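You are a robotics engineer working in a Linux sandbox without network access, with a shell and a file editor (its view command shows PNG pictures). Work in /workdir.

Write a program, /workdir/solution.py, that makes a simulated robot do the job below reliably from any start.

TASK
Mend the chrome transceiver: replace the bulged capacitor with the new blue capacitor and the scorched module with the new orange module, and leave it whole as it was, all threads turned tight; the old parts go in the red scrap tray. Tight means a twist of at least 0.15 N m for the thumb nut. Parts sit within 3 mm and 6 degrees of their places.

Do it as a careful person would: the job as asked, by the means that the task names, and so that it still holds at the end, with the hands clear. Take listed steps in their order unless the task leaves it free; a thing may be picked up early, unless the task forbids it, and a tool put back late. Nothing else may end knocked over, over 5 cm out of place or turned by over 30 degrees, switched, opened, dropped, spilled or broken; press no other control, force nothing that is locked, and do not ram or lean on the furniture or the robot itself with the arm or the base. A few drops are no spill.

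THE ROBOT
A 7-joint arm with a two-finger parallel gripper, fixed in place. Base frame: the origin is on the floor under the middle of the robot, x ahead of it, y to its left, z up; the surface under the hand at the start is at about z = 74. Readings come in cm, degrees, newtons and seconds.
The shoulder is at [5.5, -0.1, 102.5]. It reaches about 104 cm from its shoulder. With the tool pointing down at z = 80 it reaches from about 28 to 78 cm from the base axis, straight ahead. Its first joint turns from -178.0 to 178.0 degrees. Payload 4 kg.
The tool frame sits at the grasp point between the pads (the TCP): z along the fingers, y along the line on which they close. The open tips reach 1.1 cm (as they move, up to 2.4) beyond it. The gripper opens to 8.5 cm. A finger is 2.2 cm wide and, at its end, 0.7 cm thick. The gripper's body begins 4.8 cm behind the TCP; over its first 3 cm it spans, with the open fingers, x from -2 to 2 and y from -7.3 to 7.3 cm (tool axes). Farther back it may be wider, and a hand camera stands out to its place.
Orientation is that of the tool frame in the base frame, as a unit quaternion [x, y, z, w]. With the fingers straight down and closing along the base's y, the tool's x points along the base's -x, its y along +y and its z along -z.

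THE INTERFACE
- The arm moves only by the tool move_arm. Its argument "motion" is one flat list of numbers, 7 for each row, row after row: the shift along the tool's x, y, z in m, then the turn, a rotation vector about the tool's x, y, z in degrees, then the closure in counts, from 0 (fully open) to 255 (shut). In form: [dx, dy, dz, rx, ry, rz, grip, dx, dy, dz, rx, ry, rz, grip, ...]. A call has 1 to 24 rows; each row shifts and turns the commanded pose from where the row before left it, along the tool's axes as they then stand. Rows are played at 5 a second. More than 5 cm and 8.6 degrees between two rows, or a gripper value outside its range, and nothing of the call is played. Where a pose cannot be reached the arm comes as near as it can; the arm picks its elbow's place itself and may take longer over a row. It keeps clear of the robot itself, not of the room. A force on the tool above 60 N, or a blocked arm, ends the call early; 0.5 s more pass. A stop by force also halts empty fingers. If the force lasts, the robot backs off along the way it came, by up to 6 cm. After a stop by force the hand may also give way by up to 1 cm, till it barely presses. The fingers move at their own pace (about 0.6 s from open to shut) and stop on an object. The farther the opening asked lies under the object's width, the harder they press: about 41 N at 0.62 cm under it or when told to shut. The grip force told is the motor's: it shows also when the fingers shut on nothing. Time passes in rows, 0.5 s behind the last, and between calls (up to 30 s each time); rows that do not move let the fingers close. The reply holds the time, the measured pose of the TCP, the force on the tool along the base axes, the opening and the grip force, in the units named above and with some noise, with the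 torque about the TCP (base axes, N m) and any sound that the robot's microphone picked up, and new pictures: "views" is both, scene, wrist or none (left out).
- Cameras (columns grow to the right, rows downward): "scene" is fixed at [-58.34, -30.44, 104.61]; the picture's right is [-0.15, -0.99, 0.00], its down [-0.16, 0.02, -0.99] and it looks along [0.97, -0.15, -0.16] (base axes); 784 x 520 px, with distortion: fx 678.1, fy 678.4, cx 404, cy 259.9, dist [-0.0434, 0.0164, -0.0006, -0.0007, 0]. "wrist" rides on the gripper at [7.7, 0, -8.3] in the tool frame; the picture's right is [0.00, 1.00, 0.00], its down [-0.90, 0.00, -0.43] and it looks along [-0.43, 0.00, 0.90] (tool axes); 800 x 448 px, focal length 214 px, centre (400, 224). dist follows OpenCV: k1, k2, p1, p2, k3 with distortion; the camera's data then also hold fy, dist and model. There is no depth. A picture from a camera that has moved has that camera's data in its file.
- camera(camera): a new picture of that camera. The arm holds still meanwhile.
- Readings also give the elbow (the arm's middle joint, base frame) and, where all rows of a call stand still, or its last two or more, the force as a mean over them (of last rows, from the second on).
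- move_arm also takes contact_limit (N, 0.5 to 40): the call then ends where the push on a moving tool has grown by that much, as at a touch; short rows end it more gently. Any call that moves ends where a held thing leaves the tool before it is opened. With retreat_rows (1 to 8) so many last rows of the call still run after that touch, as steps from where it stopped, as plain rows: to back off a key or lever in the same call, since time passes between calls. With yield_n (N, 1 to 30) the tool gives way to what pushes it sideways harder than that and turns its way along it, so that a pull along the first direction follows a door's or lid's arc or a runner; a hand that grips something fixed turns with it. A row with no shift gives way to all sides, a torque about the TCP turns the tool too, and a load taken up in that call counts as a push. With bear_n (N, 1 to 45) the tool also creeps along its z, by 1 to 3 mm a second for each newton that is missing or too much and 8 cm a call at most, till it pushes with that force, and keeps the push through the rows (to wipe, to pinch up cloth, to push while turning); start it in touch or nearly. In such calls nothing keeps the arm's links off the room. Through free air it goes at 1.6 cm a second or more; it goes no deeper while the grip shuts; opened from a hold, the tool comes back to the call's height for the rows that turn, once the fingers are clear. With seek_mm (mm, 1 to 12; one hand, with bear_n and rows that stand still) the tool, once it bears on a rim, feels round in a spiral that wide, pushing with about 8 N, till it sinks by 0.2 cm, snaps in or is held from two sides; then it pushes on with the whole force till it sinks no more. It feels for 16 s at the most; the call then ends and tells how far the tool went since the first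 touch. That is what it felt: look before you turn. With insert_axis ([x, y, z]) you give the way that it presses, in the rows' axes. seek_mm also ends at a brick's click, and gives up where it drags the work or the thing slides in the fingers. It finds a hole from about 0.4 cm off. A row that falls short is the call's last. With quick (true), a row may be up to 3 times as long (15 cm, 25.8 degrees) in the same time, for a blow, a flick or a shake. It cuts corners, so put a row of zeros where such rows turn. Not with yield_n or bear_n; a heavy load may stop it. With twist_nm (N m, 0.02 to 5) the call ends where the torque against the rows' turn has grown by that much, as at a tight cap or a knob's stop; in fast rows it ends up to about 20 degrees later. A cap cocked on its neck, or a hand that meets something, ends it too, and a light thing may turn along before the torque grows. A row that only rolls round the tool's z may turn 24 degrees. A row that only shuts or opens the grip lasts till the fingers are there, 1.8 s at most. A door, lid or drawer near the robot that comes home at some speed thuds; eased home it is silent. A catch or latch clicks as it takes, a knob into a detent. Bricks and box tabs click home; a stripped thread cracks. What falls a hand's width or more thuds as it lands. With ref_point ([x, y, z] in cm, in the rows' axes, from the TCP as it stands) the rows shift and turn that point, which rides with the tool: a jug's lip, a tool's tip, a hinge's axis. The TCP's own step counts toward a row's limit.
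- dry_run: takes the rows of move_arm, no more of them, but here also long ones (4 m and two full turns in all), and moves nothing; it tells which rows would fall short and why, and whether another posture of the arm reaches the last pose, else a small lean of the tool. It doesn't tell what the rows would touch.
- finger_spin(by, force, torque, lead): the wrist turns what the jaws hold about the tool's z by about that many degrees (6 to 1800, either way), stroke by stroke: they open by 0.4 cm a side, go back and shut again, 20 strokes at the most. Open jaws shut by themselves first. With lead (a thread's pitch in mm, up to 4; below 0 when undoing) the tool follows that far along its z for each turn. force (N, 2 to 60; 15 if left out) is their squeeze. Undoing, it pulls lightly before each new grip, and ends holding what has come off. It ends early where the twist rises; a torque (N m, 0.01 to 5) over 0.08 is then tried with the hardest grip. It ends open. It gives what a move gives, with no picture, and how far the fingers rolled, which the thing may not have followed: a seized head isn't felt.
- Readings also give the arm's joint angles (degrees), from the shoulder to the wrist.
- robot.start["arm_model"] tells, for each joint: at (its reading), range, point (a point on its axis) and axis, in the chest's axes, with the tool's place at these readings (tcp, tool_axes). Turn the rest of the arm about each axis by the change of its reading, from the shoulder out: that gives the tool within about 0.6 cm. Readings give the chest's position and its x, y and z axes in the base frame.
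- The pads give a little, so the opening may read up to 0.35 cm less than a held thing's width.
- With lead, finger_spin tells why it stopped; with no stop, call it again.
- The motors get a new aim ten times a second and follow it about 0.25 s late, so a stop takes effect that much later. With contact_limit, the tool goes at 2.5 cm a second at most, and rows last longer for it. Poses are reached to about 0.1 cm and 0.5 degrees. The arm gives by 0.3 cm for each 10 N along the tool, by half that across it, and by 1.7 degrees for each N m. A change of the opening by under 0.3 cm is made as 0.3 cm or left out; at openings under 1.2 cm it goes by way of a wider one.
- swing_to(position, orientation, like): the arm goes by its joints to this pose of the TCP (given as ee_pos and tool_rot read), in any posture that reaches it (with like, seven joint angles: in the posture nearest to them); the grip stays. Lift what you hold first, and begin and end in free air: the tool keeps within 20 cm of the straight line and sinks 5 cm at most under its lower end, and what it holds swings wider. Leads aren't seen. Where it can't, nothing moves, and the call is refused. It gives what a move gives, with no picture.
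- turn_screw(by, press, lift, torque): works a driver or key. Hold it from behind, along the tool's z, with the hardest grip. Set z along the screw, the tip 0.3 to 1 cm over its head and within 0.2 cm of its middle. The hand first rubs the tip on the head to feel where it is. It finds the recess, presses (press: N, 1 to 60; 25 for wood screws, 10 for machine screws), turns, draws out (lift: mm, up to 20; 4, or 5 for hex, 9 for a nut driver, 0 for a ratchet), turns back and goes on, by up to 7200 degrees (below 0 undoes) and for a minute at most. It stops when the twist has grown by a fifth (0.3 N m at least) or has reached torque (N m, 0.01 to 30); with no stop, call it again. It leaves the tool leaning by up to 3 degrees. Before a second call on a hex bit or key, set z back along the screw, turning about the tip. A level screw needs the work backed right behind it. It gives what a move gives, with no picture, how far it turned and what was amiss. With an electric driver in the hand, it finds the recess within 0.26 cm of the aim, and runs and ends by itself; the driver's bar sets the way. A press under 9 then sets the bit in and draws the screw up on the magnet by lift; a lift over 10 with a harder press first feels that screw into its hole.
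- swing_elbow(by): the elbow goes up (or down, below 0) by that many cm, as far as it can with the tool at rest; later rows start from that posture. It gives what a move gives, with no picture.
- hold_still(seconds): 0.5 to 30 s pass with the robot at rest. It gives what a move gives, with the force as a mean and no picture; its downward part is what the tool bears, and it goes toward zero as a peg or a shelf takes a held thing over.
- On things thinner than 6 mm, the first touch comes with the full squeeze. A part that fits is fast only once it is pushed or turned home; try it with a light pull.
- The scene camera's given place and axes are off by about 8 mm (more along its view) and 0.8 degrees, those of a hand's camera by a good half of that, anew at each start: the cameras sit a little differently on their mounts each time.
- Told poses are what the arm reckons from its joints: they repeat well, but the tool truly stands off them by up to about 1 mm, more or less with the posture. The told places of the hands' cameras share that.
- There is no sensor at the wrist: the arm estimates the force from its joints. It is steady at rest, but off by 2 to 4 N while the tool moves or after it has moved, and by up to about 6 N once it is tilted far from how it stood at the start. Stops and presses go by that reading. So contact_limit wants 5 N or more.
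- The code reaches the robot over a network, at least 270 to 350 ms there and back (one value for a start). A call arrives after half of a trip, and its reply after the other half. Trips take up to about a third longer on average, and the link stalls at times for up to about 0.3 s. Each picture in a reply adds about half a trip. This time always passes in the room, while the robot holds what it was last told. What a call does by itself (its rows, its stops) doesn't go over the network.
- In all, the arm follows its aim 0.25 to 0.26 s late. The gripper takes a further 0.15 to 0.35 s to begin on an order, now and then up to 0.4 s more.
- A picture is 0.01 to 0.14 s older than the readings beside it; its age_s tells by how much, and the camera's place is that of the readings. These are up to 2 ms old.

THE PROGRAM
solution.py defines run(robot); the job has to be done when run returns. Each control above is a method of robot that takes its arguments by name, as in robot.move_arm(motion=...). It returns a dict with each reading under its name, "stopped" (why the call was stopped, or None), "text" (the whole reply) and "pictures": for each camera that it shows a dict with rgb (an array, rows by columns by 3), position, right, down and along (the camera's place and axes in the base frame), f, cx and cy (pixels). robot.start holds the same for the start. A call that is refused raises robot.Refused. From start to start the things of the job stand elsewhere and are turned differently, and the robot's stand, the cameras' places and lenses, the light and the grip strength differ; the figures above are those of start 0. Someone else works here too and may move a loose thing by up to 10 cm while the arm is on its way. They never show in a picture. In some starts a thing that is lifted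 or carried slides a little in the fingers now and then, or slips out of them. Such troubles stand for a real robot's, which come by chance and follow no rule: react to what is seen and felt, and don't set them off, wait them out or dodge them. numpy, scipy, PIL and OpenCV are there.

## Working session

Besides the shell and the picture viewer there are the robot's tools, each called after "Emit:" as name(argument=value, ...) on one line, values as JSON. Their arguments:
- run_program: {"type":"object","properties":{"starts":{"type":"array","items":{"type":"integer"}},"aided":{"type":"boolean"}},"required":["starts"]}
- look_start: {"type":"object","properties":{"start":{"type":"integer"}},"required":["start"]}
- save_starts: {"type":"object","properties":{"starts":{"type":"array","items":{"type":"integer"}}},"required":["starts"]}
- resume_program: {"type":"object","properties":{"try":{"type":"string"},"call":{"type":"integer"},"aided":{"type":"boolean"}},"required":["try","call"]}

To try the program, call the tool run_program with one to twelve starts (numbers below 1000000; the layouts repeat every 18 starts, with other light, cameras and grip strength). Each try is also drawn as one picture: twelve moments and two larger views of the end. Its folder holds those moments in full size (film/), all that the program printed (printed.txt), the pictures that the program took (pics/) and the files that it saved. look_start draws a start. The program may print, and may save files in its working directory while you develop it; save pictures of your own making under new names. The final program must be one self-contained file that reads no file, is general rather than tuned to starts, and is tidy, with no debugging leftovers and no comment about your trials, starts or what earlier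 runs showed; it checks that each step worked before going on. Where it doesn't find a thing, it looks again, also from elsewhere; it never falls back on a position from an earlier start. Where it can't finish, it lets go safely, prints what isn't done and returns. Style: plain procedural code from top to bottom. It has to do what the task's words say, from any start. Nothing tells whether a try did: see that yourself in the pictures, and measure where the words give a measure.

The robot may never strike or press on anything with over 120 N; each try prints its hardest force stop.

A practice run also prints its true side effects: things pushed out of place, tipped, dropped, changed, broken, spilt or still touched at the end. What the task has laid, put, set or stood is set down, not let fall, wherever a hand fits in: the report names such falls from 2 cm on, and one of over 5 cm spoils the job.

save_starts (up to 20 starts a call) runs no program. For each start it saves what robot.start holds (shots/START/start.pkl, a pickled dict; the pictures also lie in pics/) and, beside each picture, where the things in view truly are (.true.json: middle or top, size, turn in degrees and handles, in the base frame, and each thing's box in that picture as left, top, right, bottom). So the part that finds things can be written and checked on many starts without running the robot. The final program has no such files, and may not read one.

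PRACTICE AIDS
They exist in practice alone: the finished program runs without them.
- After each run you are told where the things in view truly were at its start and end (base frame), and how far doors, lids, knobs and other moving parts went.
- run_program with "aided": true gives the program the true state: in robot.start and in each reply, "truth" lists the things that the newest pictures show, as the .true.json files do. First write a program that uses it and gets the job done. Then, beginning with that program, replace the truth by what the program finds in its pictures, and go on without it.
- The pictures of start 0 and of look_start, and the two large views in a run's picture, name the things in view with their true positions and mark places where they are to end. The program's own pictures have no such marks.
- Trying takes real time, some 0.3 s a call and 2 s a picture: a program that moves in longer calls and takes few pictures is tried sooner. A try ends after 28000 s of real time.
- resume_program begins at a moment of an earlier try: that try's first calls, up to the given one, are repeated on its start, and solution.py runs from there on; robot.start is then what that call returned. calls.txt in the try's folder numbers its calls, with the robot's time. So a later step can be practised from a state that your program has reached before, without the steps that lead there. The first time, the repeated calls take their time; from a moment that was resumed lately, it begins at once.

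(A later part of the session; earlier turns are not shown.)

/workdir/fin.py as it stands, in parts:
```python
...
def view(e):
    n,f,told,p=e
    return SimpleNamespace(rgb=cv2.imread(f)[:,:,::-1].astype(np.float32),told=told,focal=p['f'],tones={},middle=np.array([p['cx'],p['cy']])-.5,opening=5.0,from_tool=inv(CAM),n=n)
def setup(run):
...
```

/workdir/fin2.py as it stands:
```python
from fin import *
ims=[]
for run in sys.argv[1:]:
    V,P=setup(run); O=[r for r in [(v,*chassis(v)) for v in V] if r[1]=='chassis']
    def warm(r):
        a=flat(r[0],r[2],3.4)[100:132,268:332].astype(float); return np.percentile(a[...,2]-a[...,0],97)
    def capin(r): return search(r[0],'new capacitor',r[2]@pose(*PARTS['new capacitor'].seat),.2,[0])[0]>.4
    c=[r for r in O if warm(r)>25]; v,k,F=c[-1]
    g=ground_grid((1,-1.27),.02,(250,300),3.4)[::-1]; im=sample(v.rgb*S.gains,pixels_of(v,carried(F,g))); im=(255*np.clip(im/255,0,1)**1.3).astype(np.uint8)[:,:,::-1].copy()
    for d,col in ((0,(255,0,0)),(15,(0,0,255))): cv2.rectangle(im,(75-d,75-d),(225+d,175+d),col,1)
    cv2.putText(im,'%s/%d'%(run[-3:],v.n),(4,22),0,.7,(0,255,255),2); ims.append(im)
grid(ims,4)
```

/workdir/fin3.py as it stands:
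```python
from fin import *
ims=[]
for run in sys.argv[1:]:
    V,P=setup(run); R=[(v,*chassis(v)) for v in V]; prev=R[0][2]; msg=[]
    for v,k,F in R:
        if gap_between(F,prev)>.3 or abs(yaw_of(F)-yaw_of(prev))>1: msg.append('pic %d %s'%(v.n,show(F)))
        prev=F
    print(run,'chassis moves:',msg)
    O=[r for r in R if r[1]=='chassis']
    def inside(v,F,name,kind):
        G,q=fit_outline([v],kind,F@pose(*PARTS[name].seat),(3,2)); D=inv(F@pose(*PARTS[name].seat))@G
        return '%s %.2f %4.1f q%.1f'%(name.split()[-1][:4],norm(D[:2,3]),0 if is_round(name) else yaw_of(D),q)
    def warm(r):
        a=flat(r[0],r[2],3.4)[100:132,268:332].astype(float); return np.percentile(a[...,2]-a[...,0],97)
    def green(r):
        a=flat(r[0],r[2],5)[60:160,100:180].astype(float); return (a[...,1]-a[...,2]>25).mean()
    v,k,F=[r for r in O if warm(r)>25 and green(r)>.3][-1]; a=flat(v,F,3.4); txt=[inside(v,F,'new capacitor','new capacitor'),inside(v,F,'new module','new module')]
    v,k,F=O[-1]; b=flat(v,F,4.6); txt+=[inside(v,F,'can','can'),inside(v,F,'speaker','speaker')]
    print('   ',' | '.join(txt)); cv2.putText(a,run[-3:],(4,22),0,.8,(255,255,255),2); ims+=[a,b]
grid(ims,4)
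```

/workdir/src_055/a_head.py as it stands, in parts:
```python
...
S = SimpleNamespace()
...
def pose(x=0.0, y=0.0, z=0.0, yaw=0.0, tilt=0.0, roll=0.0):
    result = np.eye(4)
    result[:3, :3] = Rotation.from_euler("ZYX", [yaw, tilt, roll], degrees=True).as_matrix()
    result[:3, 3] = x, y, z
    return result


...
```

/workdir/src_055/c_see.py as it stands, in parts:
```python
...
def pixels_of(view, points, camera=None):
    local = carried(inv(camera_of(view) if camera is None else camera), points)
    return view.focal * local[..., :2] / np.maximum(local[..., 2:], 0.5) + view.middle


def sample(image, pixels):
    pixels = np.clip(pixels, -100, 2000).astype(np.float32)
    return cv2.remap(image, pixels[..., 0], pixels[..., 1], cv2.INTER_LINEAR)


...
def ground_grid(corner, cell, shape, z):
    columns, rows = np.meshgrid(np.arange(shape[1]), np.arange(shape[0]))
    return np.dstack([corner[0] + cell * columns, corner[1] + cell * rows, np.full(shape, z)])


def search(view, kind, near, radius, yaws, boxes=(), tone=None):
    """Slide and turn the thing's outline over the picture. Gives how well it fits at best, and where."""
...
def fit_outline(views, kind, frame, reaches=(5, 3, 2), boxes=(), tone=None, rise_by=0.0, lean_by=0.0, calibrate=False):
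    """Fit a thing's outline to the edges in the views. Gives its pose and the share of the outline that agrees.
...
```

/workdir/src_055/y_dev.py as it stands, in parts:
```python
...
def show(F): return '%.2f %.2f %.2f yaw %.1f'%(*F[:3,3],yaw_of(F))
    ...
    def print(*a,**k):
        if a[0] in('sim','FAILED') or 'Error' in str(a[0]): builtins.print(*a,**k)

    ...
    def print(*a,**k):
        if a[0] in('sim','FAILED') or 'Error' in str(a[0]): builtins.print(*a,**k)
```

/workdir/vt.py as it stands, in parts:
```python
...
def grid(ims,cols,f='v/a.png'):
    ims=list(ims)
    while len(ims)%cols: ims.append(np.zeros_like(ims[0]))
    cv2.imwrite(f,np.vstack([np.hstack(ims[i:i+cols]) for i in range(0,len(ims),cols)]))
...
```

View /workdir/v/a.png

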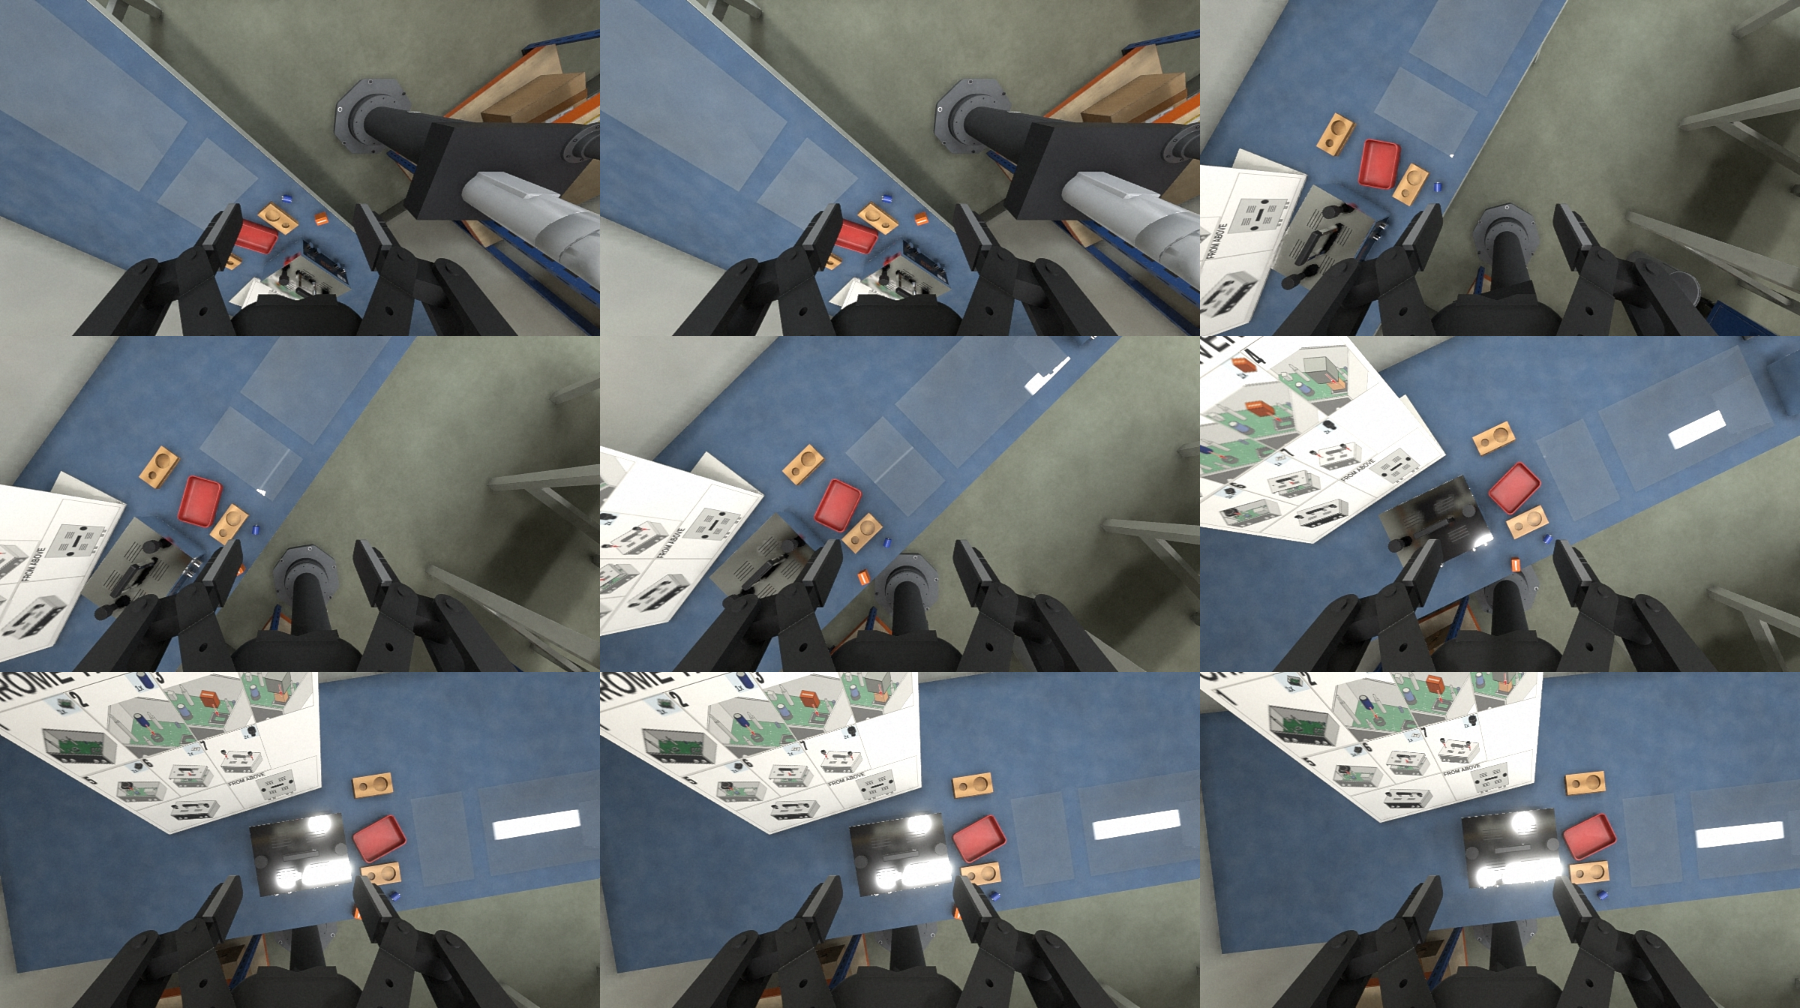

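```bash
cd /workdir && cat > t46.py <<'E'
from fin import *
run='055_start200'
V,P=setup(run)
ims=[]
rows=[]
for e in P:
    C=inv(S.world)@e[2]; rows.append((e[0],C[:3,3].round(1)))
print(' '.join('%d:(%.0f,%.0f,%.0f)'%(n,*c) for n,c in rows[-62:]))
E
python t46.py; awk '{d=$2-p; p=$2; if (d>6) printf "%s:%s(%.0f) ",$1,$4,d}' runs/055_start200/calls.txt
```

```text
144:(-0,-0,102) 159:(-14,-15,98) 162:(-4,-15,98) 164:(-0,-0,102) 173:(-0,-0,102) 182:(-0,-0,102) 198:(12,-3,98) 200:(22,-3,98) 202:(-0,-0,102) 217:(-31,-0,104) 219:(-21,-0,104) 221:(-0,-0,102) 236:(-5,-15,98) 238:(4,-15,98) 240:(-0,-0,102) 255:(-24,-14,98) 257:(-14,-14,98) 259:(16,4,98) 261:(26,4,98) 263:(-0,-0,102) 278:(16,4,98) 280:(26,4,98) 282:(-0,-0,102) 284:(23,-4,98) 286:(33,-4,98) 301:(16,4,98) 303:(26,4,98) 305:(-0,-0,102) 320:(16,4,98) 322:(26,4,98) 324:(0,-0,102) 326:(2,-14,98) 328:(12,-14,98) 343:(-0,-0,102) 345:(-24,-14,98) 347:(-14,-14,98) 384:(0,-0,102) 386:(-24,-14,98) 388:(-14,-14,98) 406:(-0,-0,102) 408:(-5,-15,98) 410:(4,-15,98) 424:(-0,-0,102) 426:(-31,-0,104) 428:(-21,-0,104) 438:(-0,-0,102) 440:(-31,-0,104) 442:(-18,6,104) 444:(-28,6,104) 457:(-0,-0,102) 459:(-31,-0,104) 461:(-21,-0,104) 483:(-0,-0,102) 485:(-14,-15,98) 487:(-4,-15,98) 501:(-0,-0,102) 510:(-0,-0,102) 523:(0,-0,102) 525:(12,-3,98) 527:(22,-3,98) 541:(0,-0,102) 549:(0,-0,102)
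2:swing_to(8) 8:swing_to(9) 20:swing_to(21) 102:finger_spin(76) 104:swing_to(9) 110:finger_spin(75) 112:swing_to(9) 118:finger_spin(42) 126:swing_to(9) 136:finger_spin(77) 138:swing_to(9) 144:finger_spin(77) 146:swing_to(9) 152:finger_spin(42) 215:swing_to(6) 253:swing_to(7) 256:move_arm(8) 272:swing_to(7) 277:swing_to(7) 316:move_arm(18) 323:move_arm(8) 329:move_arm(18) 374:move_arm(8) 399:swing_to(6) 426:move_arm(18) 449:finger_spin(63) 451:swing_to(9) 457:finger_spin(63) 459:swing_to(9) 465:finger_spin(40) 486:finger_spin(63) 488:swing_to(10) 494:finger_spin(63) 496:swing_to(10) 502:finger_spin(41) 
```

```bash
cd /workdir && cat > t47.py <<'E'
from fin import *
run='055_start200'
V,P=setup(run)
ims=[]
for n in (345,347,386,388):
    e=[e for e in P if e[0]==n][0]; v=view(e); v.opening=3
    s,F=search(v,'speaker',pose(-19,-14,74),6,range(0,180,6)); F,q=fit_outline([v],'speaker',F,(7,4,2)); print(n,round(s,2),show(F),round(q,2))
    g=ground_grid((-28,-19),.04,(300,450),75.5)[::-1]; im=sample(v.rgb*S.gains,pixels_of(v,g)); ims.append((255*np.clip(im/255,0,1)**.7).astype(np.uint8)[:,:,::-1].copy())
grid(ims,2)
E
python t47.py; sed -n 318,375p runs/055_start200/calls.txt | awk '{d=$2-p; p=$2; printf "%s:%s(%.1f) ",$1,substr($4,1,5),d}'
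```

```text
345 0.84 -19.07 -14.03 74.00 yaw -0.14 0.95
347 0.88 -19.04 -14.03 74.00 yaw -0.13 0.96
386 0.86 -18.99 -14.03 74.00 yaw -0.05 0.96
388 0.88 -19.03 -13.99 74.00 yaw -0.01 0.99
318:move_(1190.2) 319:move_(1.3) 320:move_(1.6) 321:move_(1.1) 322:move_(2.0) 323:move_(7.6) 324:move_(1.7) 325:move_(1.2) 326:move_(2.8) 327:move_(1.1) 328:move_(2.0) 329:move_(17.5) 330:move_(1.7) 331:move_(1.7) 332:move_(1.2) 333:swing(4.7) 334:move_(1.3) 335:move_(4.2) 336:move_(1.5) 337:move_(1.6) 338:swing(4.4) 339:move_(1.4) 340:swing(3.2) 341:move_(1.3) 342:swing(2.8) 343:move_(1.3) 344:move_(2.2) 345:swing(5.4) 346:move_(1.3) 347:move_(2.7) 348:move_(2.0) 349:move_(1.5) 350:swing(4.7) 351:move_(1.3) 352:move_(3.8) 353:move_(1.5) 354:move_(1.3) 355:move_(1.7) 356:move_(1.2) 357:move_(3.4) 358:move_(1.3) 359:swing(2.2) 360:move_(1.3) 361:swing(3.0) 362:move_(1.2) 363:swing(3.1) 364:move_(1.3) 365:move_(3.2) 366:swing(5.0) 367:move_(1.3) 368:move_(2.7) 369:move_(2.4) 370:move_(1.7) 371:swing(2.9) 372:move_(1.3) 373:move_(4.9) 374:move_(8.5) 375:move_(1.9) 
```

View /workdir/v/a.png

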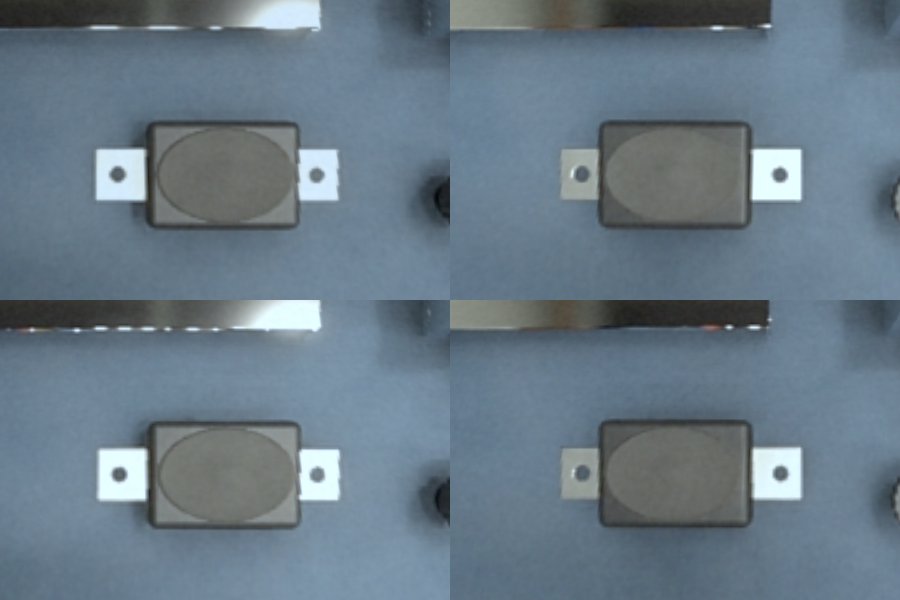

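```bash
cd /workdir && python -m pyflakes solution.py; python - <<'E'
import ast,re
s=open('solution.py').read(); t=ast.parse(s)
names=[]
for n in t.body:
    if isinstance(n,(ast.FunctionDef,ast.ClassDef)): names.append(n.name)
    elif isinstance(n,ast.Assign):
        for g in n.targets:
            names+= [x.id for x in ast.walk(g) if isinstance(x,ast.Name)]
print('unused:',[n for n in names if len(re.findall(r'\b'+n+r'\b',s))<2])
print('dupes:',{n for n in names if names.count(n)>1})
for k in re.findall(r'^    "([a-z ]+)": \("',s,re.M):
    if s.count('"'+k+'"')<2: print('look unused',k)
E
grep -n "#" solution.py | grep -v "# ---"; grep -n "print(\|open(\|truth\|pickle\|import " solution.py; grep -n -i "trial\|start 0\|earlier run\|debug\|practice" solution.py | cut -c1-140; cmp solution.py runs/055_start192/solution.py && echo same
```

```text
unused: []
dupes: set()
39:# size: length, width, height. pinch: width between the pads. hold: height of the TCP over the foot.
40:# seat: x, y, height of the foot and turn in the chassis. lead_in: the highest that a miss can end over
41:# the seat. rests: a part that stops lower than this over its seat has found it.
64:# goal: pose of the tool. width: between the pads. way: how the part is to rest when it is set down.
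65:# cost: 0 for the grasp that puts a part in, and from PLAIN on for one that only moves it as it lies.
191:    # With the wrist rolled and nearly straight, the arm swings its elbow out as it moves.
349:# What a thing shows of itself: the tone of its pixels and its convex pieces. Of a chrome thing only
350:# the top counts, since its sides mirror the bench.
927:        # The gap that a nut has left, and its image in the cover, are as dark and as round as the nut.
7:from collections import namedtuple
8:from itertools import product
9:from types import SimpleNamespace
11:import cv2
12:import numpy as np
13:from numpy.linalg import inv, norm
14:from scipy.spatial.transform import Rotation
1023:def footprint(length, width, z=0.0):
1177:    boxes, core, best = obstacles(name), carried(box, footprint(length - 1.2, width - 1.2, 1.0)), (-np.inf, None)
1217:            cells = (spots[:, None] + carried(pose(yaw=yaw), footprint(length, width))[:, :2] - MAP_CORNER) / MAP_CELL
1238:    body = np.vstack([footprint(*PARTS[name].size[:2]), footprint(*PARTS[name].size)])
1515:            print(f"{mishap}: trying again")
1631:        print("Giving up:", trouble)
1635:        print("The hand may not be clear:", mishap)
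1638:            print(f"Not done: the {name} is not", "in the scrap tray" if name.startswith("old") else "fitted and checked")
648:    def placed(trials):
649:        axes = Rotation.from_rotvec(trials[:, 3:] / 3).as_matrix()
650:        heights = np.maximum(trials[:, 2], floor) + abs(axes[:, 2]) @ size / 2
651:        return axes, np.column_stack([trials[:, :2], heights])
653:    def rate(trials):
654:        return np.mean([rate_boxes(view, each, size, *placed(trials)) for view, each in zip(views, maps)], axis=0)
656:    trials = np.hstack([spots, 3 * Rotation.from_quat(chance.normal(size=(len(spots), 4))).as_rotvec()])
659:        trials = trials[np.argsort(-np.concatenate([rate(batch) for batch in np.array_split(trials, 50)]))[:count]]
660:        scores = rate(trials)
662:            others = trials + chance.normal(0, step, trials.shape) * chance.uniform(0.2, 1, (count, 1))
664:            trials, scores = np.where((rated > scores)[:, None], others, trials), np.maximum(rated, scores)
665:    axes, middles = placed(trials)
939:    trials = [(region, floor @ way, radius, kind, yaws)
943:        trials += [("anywhere", perch, 12, name, range(0, 360, 8)) for perch in perches]
945:    for region, near, radius, kind, yaws in trials:
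same
python3.13: No module named pyflakes
```

Emit:
run_program(starts=[204,205,206,207,208,209], aided=false)

```text
start 204: the program ran to its end; ended at 1792 s after 456 calls; force stops 0; side effects: none; picture: runs/056_start204/film.png
truly, at the start (base frame, cm): chrome cover middle [43.0, -43.0, 81.0], turned -135.0 degrees; blue capacitor middle [21.0, -51.6, 75.4], turned 123.0 degrees; orange module middle [25.1, -44.1, 75.2], turned -66.0 degrees; thumb nut middle [49.2, -36.8, 81.4], turned -135.0 degrees; thumb nut middle [36.8, -49.2, 81.4], turned -135.0 degrees; red scrap tray top [31.2, -59.1, 74.4], turned -136.0 degrees; short bubble sheet middle [14.0, -68.5, 74.2], its own corners [[10.5, -55.0, 74.2], [0.6, -64.9, 74.2], [17.5, -81.9, 74.2], [27.4, -72.0, 74.2]], 100% lying open; red scrap tray middle [31.2, -59.1, 75.1], turned -136.0 degrees
truly, at the end (base frame, cm): chrome cover middle [43.0, -43.1, 81.0], turned -135.0 degrees; thumb nut middle [49.2, -36.8, 81.4], turned -21.0 degrees; thumb nut middle [36.7, -49.2, 81.4], turned 84.0 degrees; bulged capacitor middle [30.2, -60.0, 75.7], turned 134.0 degrees; scorched module middle [33.0, -57.3, 75.6], turned -135.0 degrees; transceiver chassis middle [42.5, -42.6, 77.7], turned -135.0 degrees; transceiver leaflet middle [67.4, -60.3, 87.3], turned -127.0 degrees; red scrap tray middle [31.2, -59.1, 75.1], turned -136.0 degrees

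start 205: the program ran to its end; ended at 1737 s after 413 calls; force stops 0; side effects: none; picture: runs/056_start205/film.png
truly, at the start (base frame, cm): chrome cover middle [39.4, -39.5, 81.0], turned -135.0 degrees; blue capacitor middle [12.2, -53.3, 74.9], turned 113.0 degrees; orange module middle [14.6, -42.1, 75.2], turned 99.0 degrees; thumb nut middle [45.7, -33.2, 81.4], turned -135.0 degrees; thumb nut middle [33.2, -45.7, 81.4], turned -135.0 degrees; red scrap tray top [24.8, -55.4, 74.4], turned 140.0 degrees; transceiver chassis middle [39.0, -39.0, 77.7], turned -135.0 degrees; transceiver leaflet middle [61.7, -49.2, 87.3], turned -144.0 degrees
truly, at the end (base frame, cm): chrome cover middle [39.5, -39.5, 81.0], turned -135.0 degrees; thumb nut middle [45.7, -33.2, 81.4], turned -82.0 degrees; thumb nut middle [33.3, -45.7, 81.4], turned 9.0 degrees; bulged capacitor middle [25.7, -56.4, 75.7], turned -131.0 degrees; scorched module middle [22.9, -53.8, 75.6], turned 140.0 degrees; red scrap tray top [24.8, -55.4, 74.4], turned 140.0 degrees; transceiver chassis middle [39.0, -39.0, 77.7], turned -135.0 degrees; transceiver leaflet middle [61.7, -49.2, 87.3], turned -144.0 degrees; red scrap tray middle [24.8, -55.4, 75.1], turned 140.0 degrees

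start 206: the program ran to its end; ended at 1877 s after 462 calls; force stops 0; side effects: none; picture: runs/056_start206/film.png
truly, at the start (base frame, cm): chrome cover middle [50.1, -43.0, 81.0], turned -135.0 degrees; blue capacitor middle [25.3, -57.9, 74.9], turned -90.0 degrees; orange module middle [22.8, -48.2, 75.2], turned -84.0 degrees; thumb nut middle [56.3, -36.8, 81.4], turned -135.0 degrees; thumb nut middle [43.8, -49.2, 81.4], turned -135.0 degrees; red scrap tray top [39.9, -59.8, 74.4], turned 21.0 degrees; red scrap tray middle [39.9, -59.8, 75.1], turned 21.0 degrees; short bubble sheet middle [21.1, -68.5, 74.2], its own corners [[17.5, -55.0, 74.2], [7.6, -64.9, 74.2], [24.6, -81.9, 74.2], [34.5, -72.0, 74.2]], 100% lying open; transceiver chassis middle [49.6, -42.5, 77.7], turned -135.0 degrees
truly, at the end (base frame, cm): chrome cover middle [50.1, -43.0, 81.0], turned -135.0 degrees; thumb nut middle [56.3, -36.8, 81.4], turned 4.0 degrees; thumb nut middle [43.8, -49.2, 81.4], turned 89.0 degrees; bulged capacitor middle [39.5, -60.1, 75.7], turned -99.0 degrees; scorched module middle [36.6, -61.0, 75.6], turned -159.0 degrees; red scrap tray top [39.9, -59.8, 74.4], turned 21.0 degrees; transceiver chassis middle [49.6, -42.5, 77.7], turned -135.0 degrees; transceiver leaflet middle [65.3, -66.0, 87.3], turned -129.0 degrees; red scrap tray middle [39.9, -59.8, 75.1], turned 21.0 degrees
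the fingers did not get the new capacitor: trying again

start 207: the program ran to its end; ended at 1681 s after 409 calls; force stops 0; side effects: none; picture: runs/056_start207/film.png
truly, at the start (base frame, cm): chrome cover middle [46.5, -46.5, 81.0], turned -135.0 degrees; blue capacitor middle [26.3, -62.3, 74.9], turned -169.0 degrees; orange module middle [33.8, -37.5, 75.2], turned 141.0 degrees; thumb nut middle [52.7, -40.3, 81.4], turned -135.0 degrees; thumb nut middle [40.3, -52.8, 81.4], turned -135.0 degrees; red scrap tray top [36.8, -63.3, 74.4], turned 55.0 degrees; transceiver chassis middle [46.1, -46.1, 77.7], turned -135.0 degrees; transceiver leaflet middle [72.6, -54.9, 87.3], turned -131.0 degrees; red scrap tray middle [36.8, -63.3, 75.1], turned 55.0 degrees
truly, at the end (base frame, cm): chrome cover middle [46.5, -46.6, 81.0], turned -135.0 degrees; thumb nut middle [52.8, -40.3, 81.4], turned 112.0 degrees; thumb nut middle [40.3, -52.8, 81.4], turned 33.0 degrees; bulged capacitor middle [38.2, -61.3, 75.7], turned -125.0 degrees; scorched module middle [35.4, -65.3, 75.6], turned -125.0 degrees; red scrap tray top [36.8, -63.3, 74.4], turned 55.0 degrees; transceiver chassis middle [46.1, -46.1, 77.7], turned -135.0 degrees; transceiver leaflet middle [72.6, -54.9, 87.3], turned -131.0 degrees; red scrap tray middle [36.8, -63.3, 75.1], turned 55.0 degrees

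start 208: the program ran to its end; ended at 1740 s after 426 calls; force stops 0; side effects: none; picture: runs/056_start208/film.png
truly, at the start (base frame, cm): chrome cover middle [46.5, -39.5, 81.0], turned -135.0 degrees; blue capacitor middle [15.5, -47.0, 74.9], turned 148.0 degrees; orange module middle [31.8, -48.4, 75.2], turned 90.0 degrees; thumb nut middle [52.8, -33.2, 81.4], turned -135.0 degrees; thumb nut middle [40.3, -45.7, 81.4], turned -135.0 degrees; red scrap tray top [34.5, -57.8, 74.4], turned -135.0 degrees; transceiver chassis middle [46.1, -39.0, 77.7], turned -135.0 degrees; red scrap tray middle [34.5, -57.8, 75.1], turned -135.0 degrees
truly, at the end (base frame, cm): chrome cover middle [46.6, -39.5, 81.0], turned -135.0 degrees; thumb nut middle [52.7, -33.3, 81.4], turned -72.0 degrees; thumb nut middle [40.3, -45.7, 81.4], turned -78.0 degrees; bulged capacitor middle [34.8, -57.3, 75.7], turned 173.0 degrees; scorched module middle [32.0, -60.2, 75.6], turned -135.0 degrees; red scrap tray top [34.5, -57.8, 74.4], turned -135.0 degrees; transceiver chassis middle [46.1, -39.0, 77.7], turned -135.0 degrees; transceiver leaflet middle [70.5, -55.1, 87.3], turned -133.0 degrees; red scrap tray middle [34.5, -57.8, 75.1], turned -135.0 degrees

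start 209: the program ran to its end; ended at 1709 s after 405 calls; force stops 0; side effects: none; picture: runs/056_start209/film.png
truly, at the start (base frame, cm): chrome cover middle [43.0, 50.1, 81.0], turned -45.0 degrees; blue capacitor middle [58.4, 25.5, 74.9], turned -75.0 degrees; orange module middle [38.7, 33.2, 75.2], turned 21.0 degrees; thumb nut middle [36.8, 56.3, 81.4], turned -45.0 degrees; thumb nut middle [49.2, 43.8, 81.4], turned -45.0 degrees; red scrap tray top [61.4, 38.0, 74.4], turned -45.0 degrees; short bubble sheet middle [68.4, 21.1, 74.2], its own corners [[55.0, 17.5, 74.2], [64.9, 7.6, 74.2], [81.9, 24.6, 74.2], [72.0, 34.5, 74.2]], 100% lying open; red scrap tray middle [61.4, 38.0, 75.1], turned -45.0 degrees; transceiver chassis middle [42.5, 49.6, 77.7], turned -45.0 degrees
truly, at the end (base frame, cm): chrome cover middle [42.9, 50.1, 81.0], turned -45.0 degrees; thumb nut middle [36.7, 56.3, 81.4], turned 39.0 degrees; thumb nut middle [49.2, 43.8, 81.4], turned -44.0 degrees; bulged capacitor middle [60.9, 38.3, 75.7], turned -105.0 degrees; scorched module middle [63.8, 35.6, 75.6], turned -45.0 degrees; red scrap tray top [61.4, 38.0, 74.4], turned -45.0 degrees; transceiver chassis middle [42.5, 49.6, 77.7], turned -45.0 degrees; transceiver leaflet middle [57.0, 73.6, 87.3], turned -34.0 degrees; red scrap tray middle [61.4, 38.0, 75.1], turned -45.0 degrees
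```

```bash
cd /workdir; for i in $(seq 204 209); do echo "== $i"; cat runs/056_start$i/printed.txt; done; python fin3.py $(for i in $(seq 204 209); do echo 056_start$i; done); cmp solution.py final_055.py && echo same; python - <<'E'
import cv2,glob,numpy as np
print(sorted(glob.glob('runs/056_start204/film/*')))
E
```

```text
== 204
== 205
== 206
the fingers did not get the new capacitor: trying again
== 207
== 208
== 209
056_start204 chassis moves: []
    capa 0.10  0.0 q1.0 | modu 0.30 -1.0 q0.6 | can 0.04  0.5 q0.6 | spea 0.09  0.0 q0.9
056_start205 chassis moves: []
    capa 0.10  0.0 q1.0 | modu 0.23  0.3 q0.5 | can 0.02 -0.0 q0.5 | spea 0.08  0.0 q0.8
056_start206 chassis moves: []
    capa 0.11  0.0 q1.0 | modu 0.34 -0.4 q0.5 | can 0.02  0.5 q0.6 | spea 0.09  0.0 q0.9
056_start207 chassis moves: []
    capa 0.10  0.0 q1.0 | modu 0.22  0.3 q0.6 | can 0.05 -0.2 q0.8 | spea 0.13 -0.1 q0.9
056_start208 chassis moves: []
    capa 0.10  0.0 q1.0 | modu 0.27  1.9 q0.4 | can 0.04 -0.3 q0.4 | spea 0.07  0.1 q0.9
056_start209 chassis moves: []
    capa 0.10  0.0 q1.0 | modu 0.30 -0.1 q0.5 | can 0.07 -0.0 q0.4 | spea 0.05 -0.0 q0.9
same
['runs/056_start204/film/00_0s.png', 'runs/056_start204/film/01_45s.png', 'runs/056_start204/film/02_82s.png', 'runs/056_start204/film/03_127s.png', 'runs/056_start204/film/04_183s.png', 'runs/056_start204/film/05_228s.png', 'runs/056_start204/film/06_498s.png', 'runs/056_start204/film/07_742s.png', 'runs/056_start204/film/08_1018s.png', 'runs/056_start204/film/09_1395s.png', 'runs/056_start204/film/10_1555s.png', 'runs/056_start204/film/11_1792s.png']
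```

View /workdir/v/a.png

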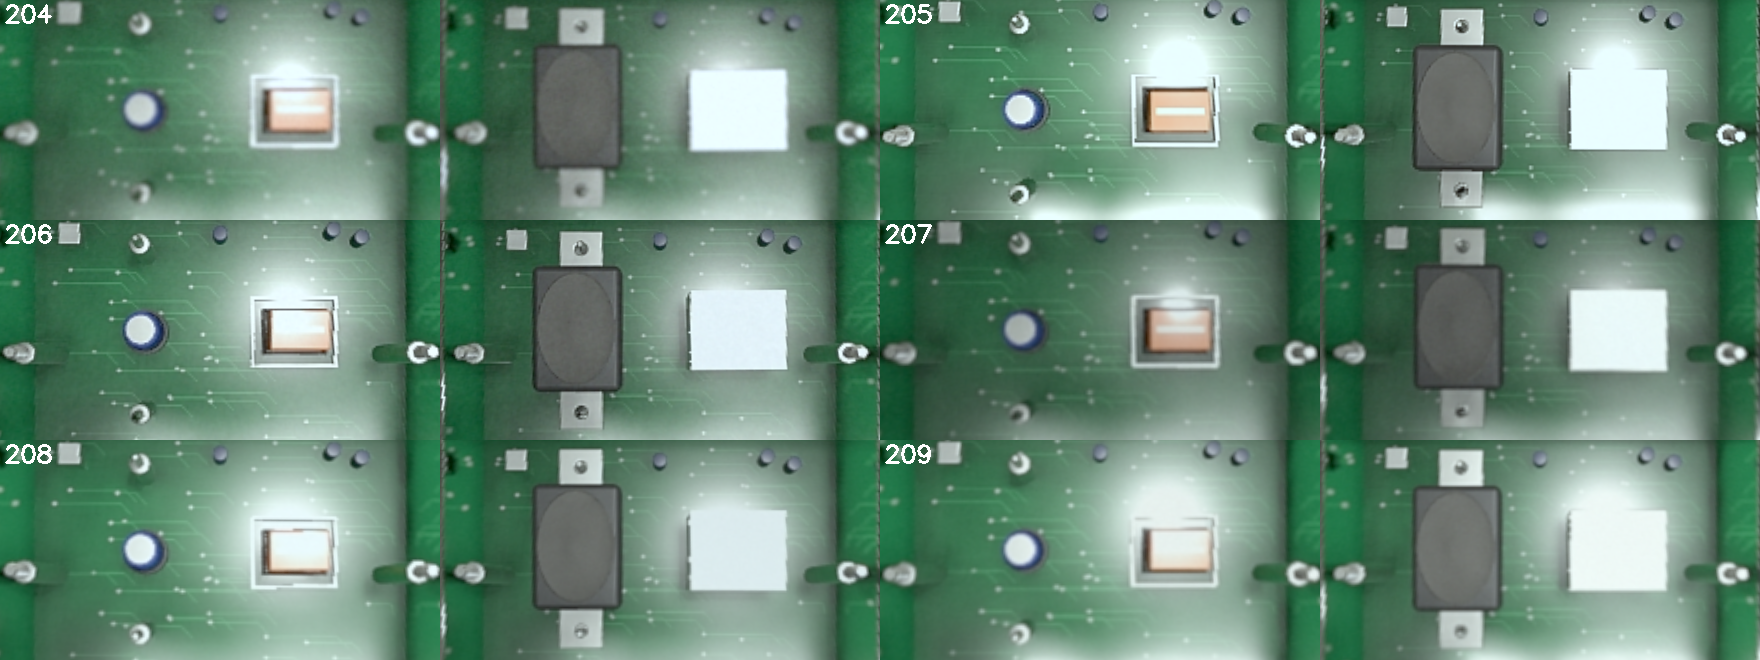

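View /workdir/runs/056_start209/film.png

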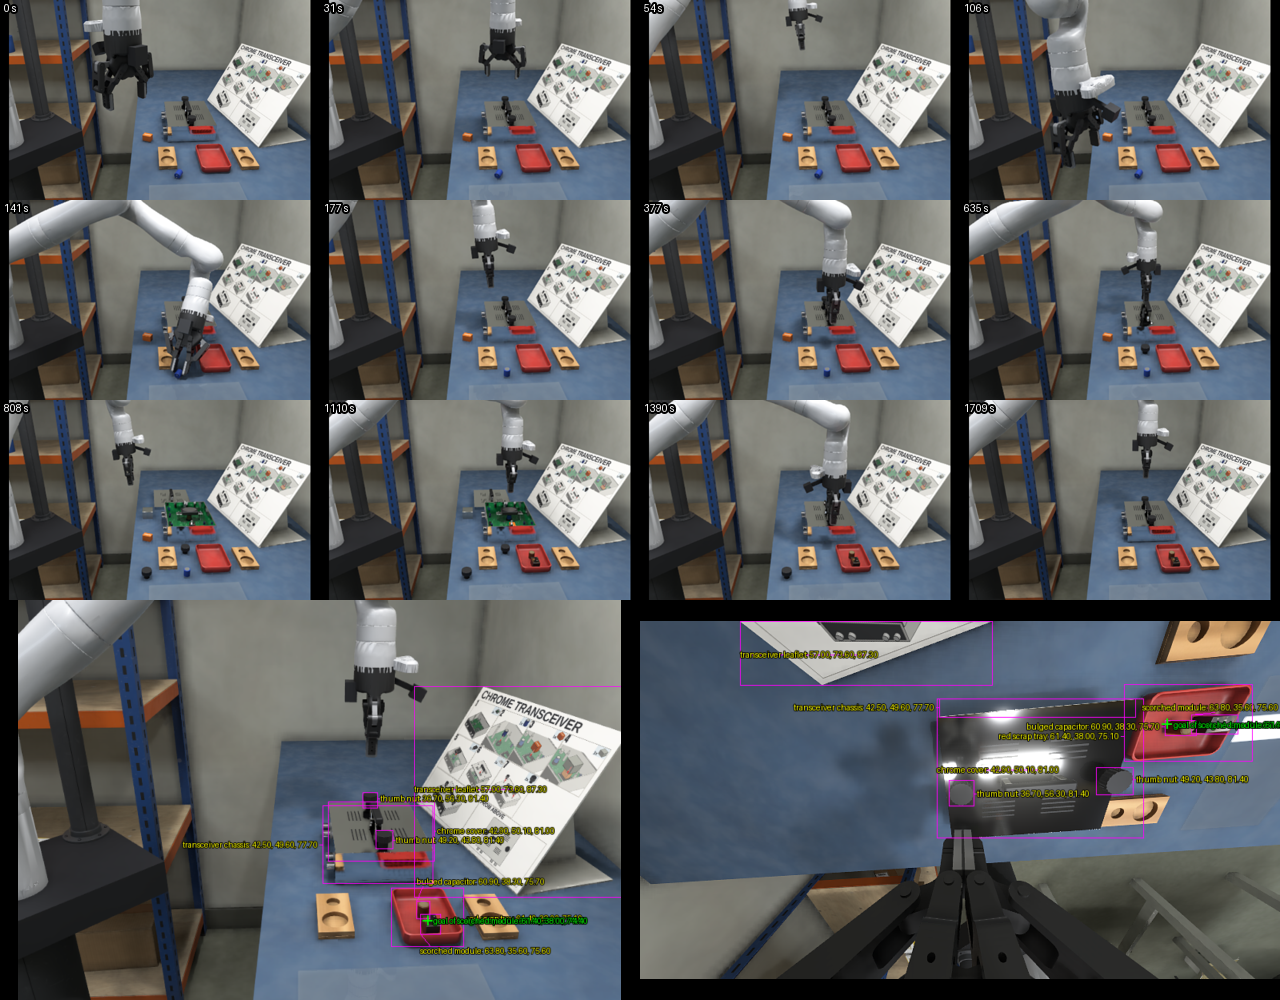

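```bash
cd /workdir && sed -i 's/grid(ims,4)/grid(ims,6)/' fin2.py && python fin2.py $(for i in $(seq 192 203); do echo 055_start$i; done) $(for i in $(seq 204 209); do echo 056_start$i; done); cmp solution.py final_055.py && echo same; cat runs/055_start{192..203}/printed.txt runs/056_start{204..209}/printed.txt | sort | uniq -c
```

```text
same
      1 the cover slipped out of the fingers: trying again
      1 the fingers came down on something: trying again
      2 the fingers did not get the can: trying again
      1 the fingers did not get the cover: trying again
      2 the fingers did not get the new capacitor: trying again
      1 the fingers did not get the right nut: trying again
      1 the old capacitor slipped out of the fingers: trying again
      1 the speaker does not go in: trying again
      1 the transceiver is nowhere to be seen: trying again
```

View /workdir/v/a.png

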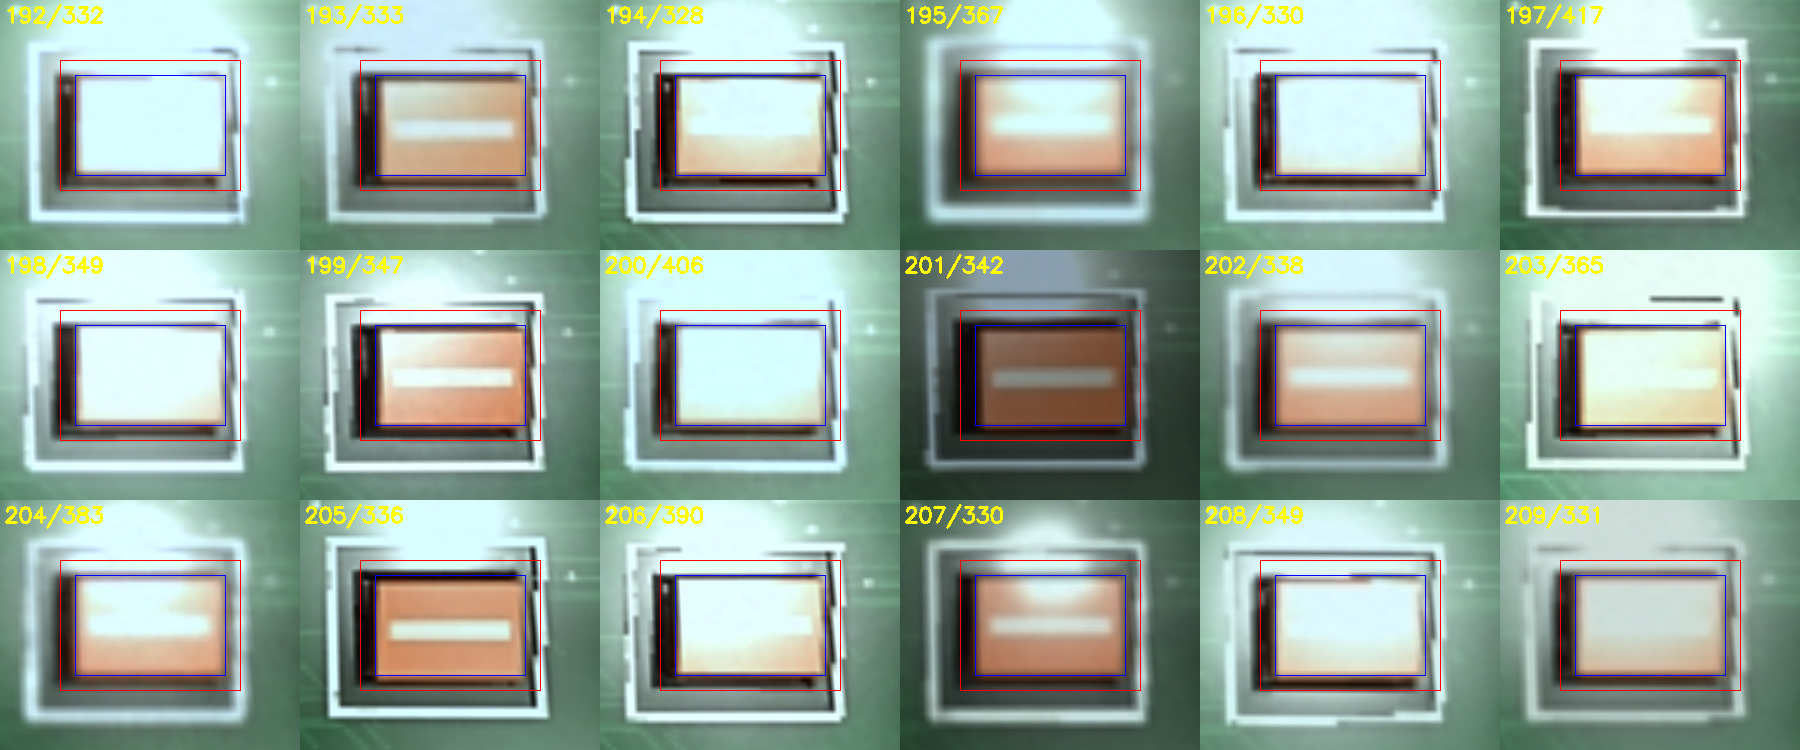

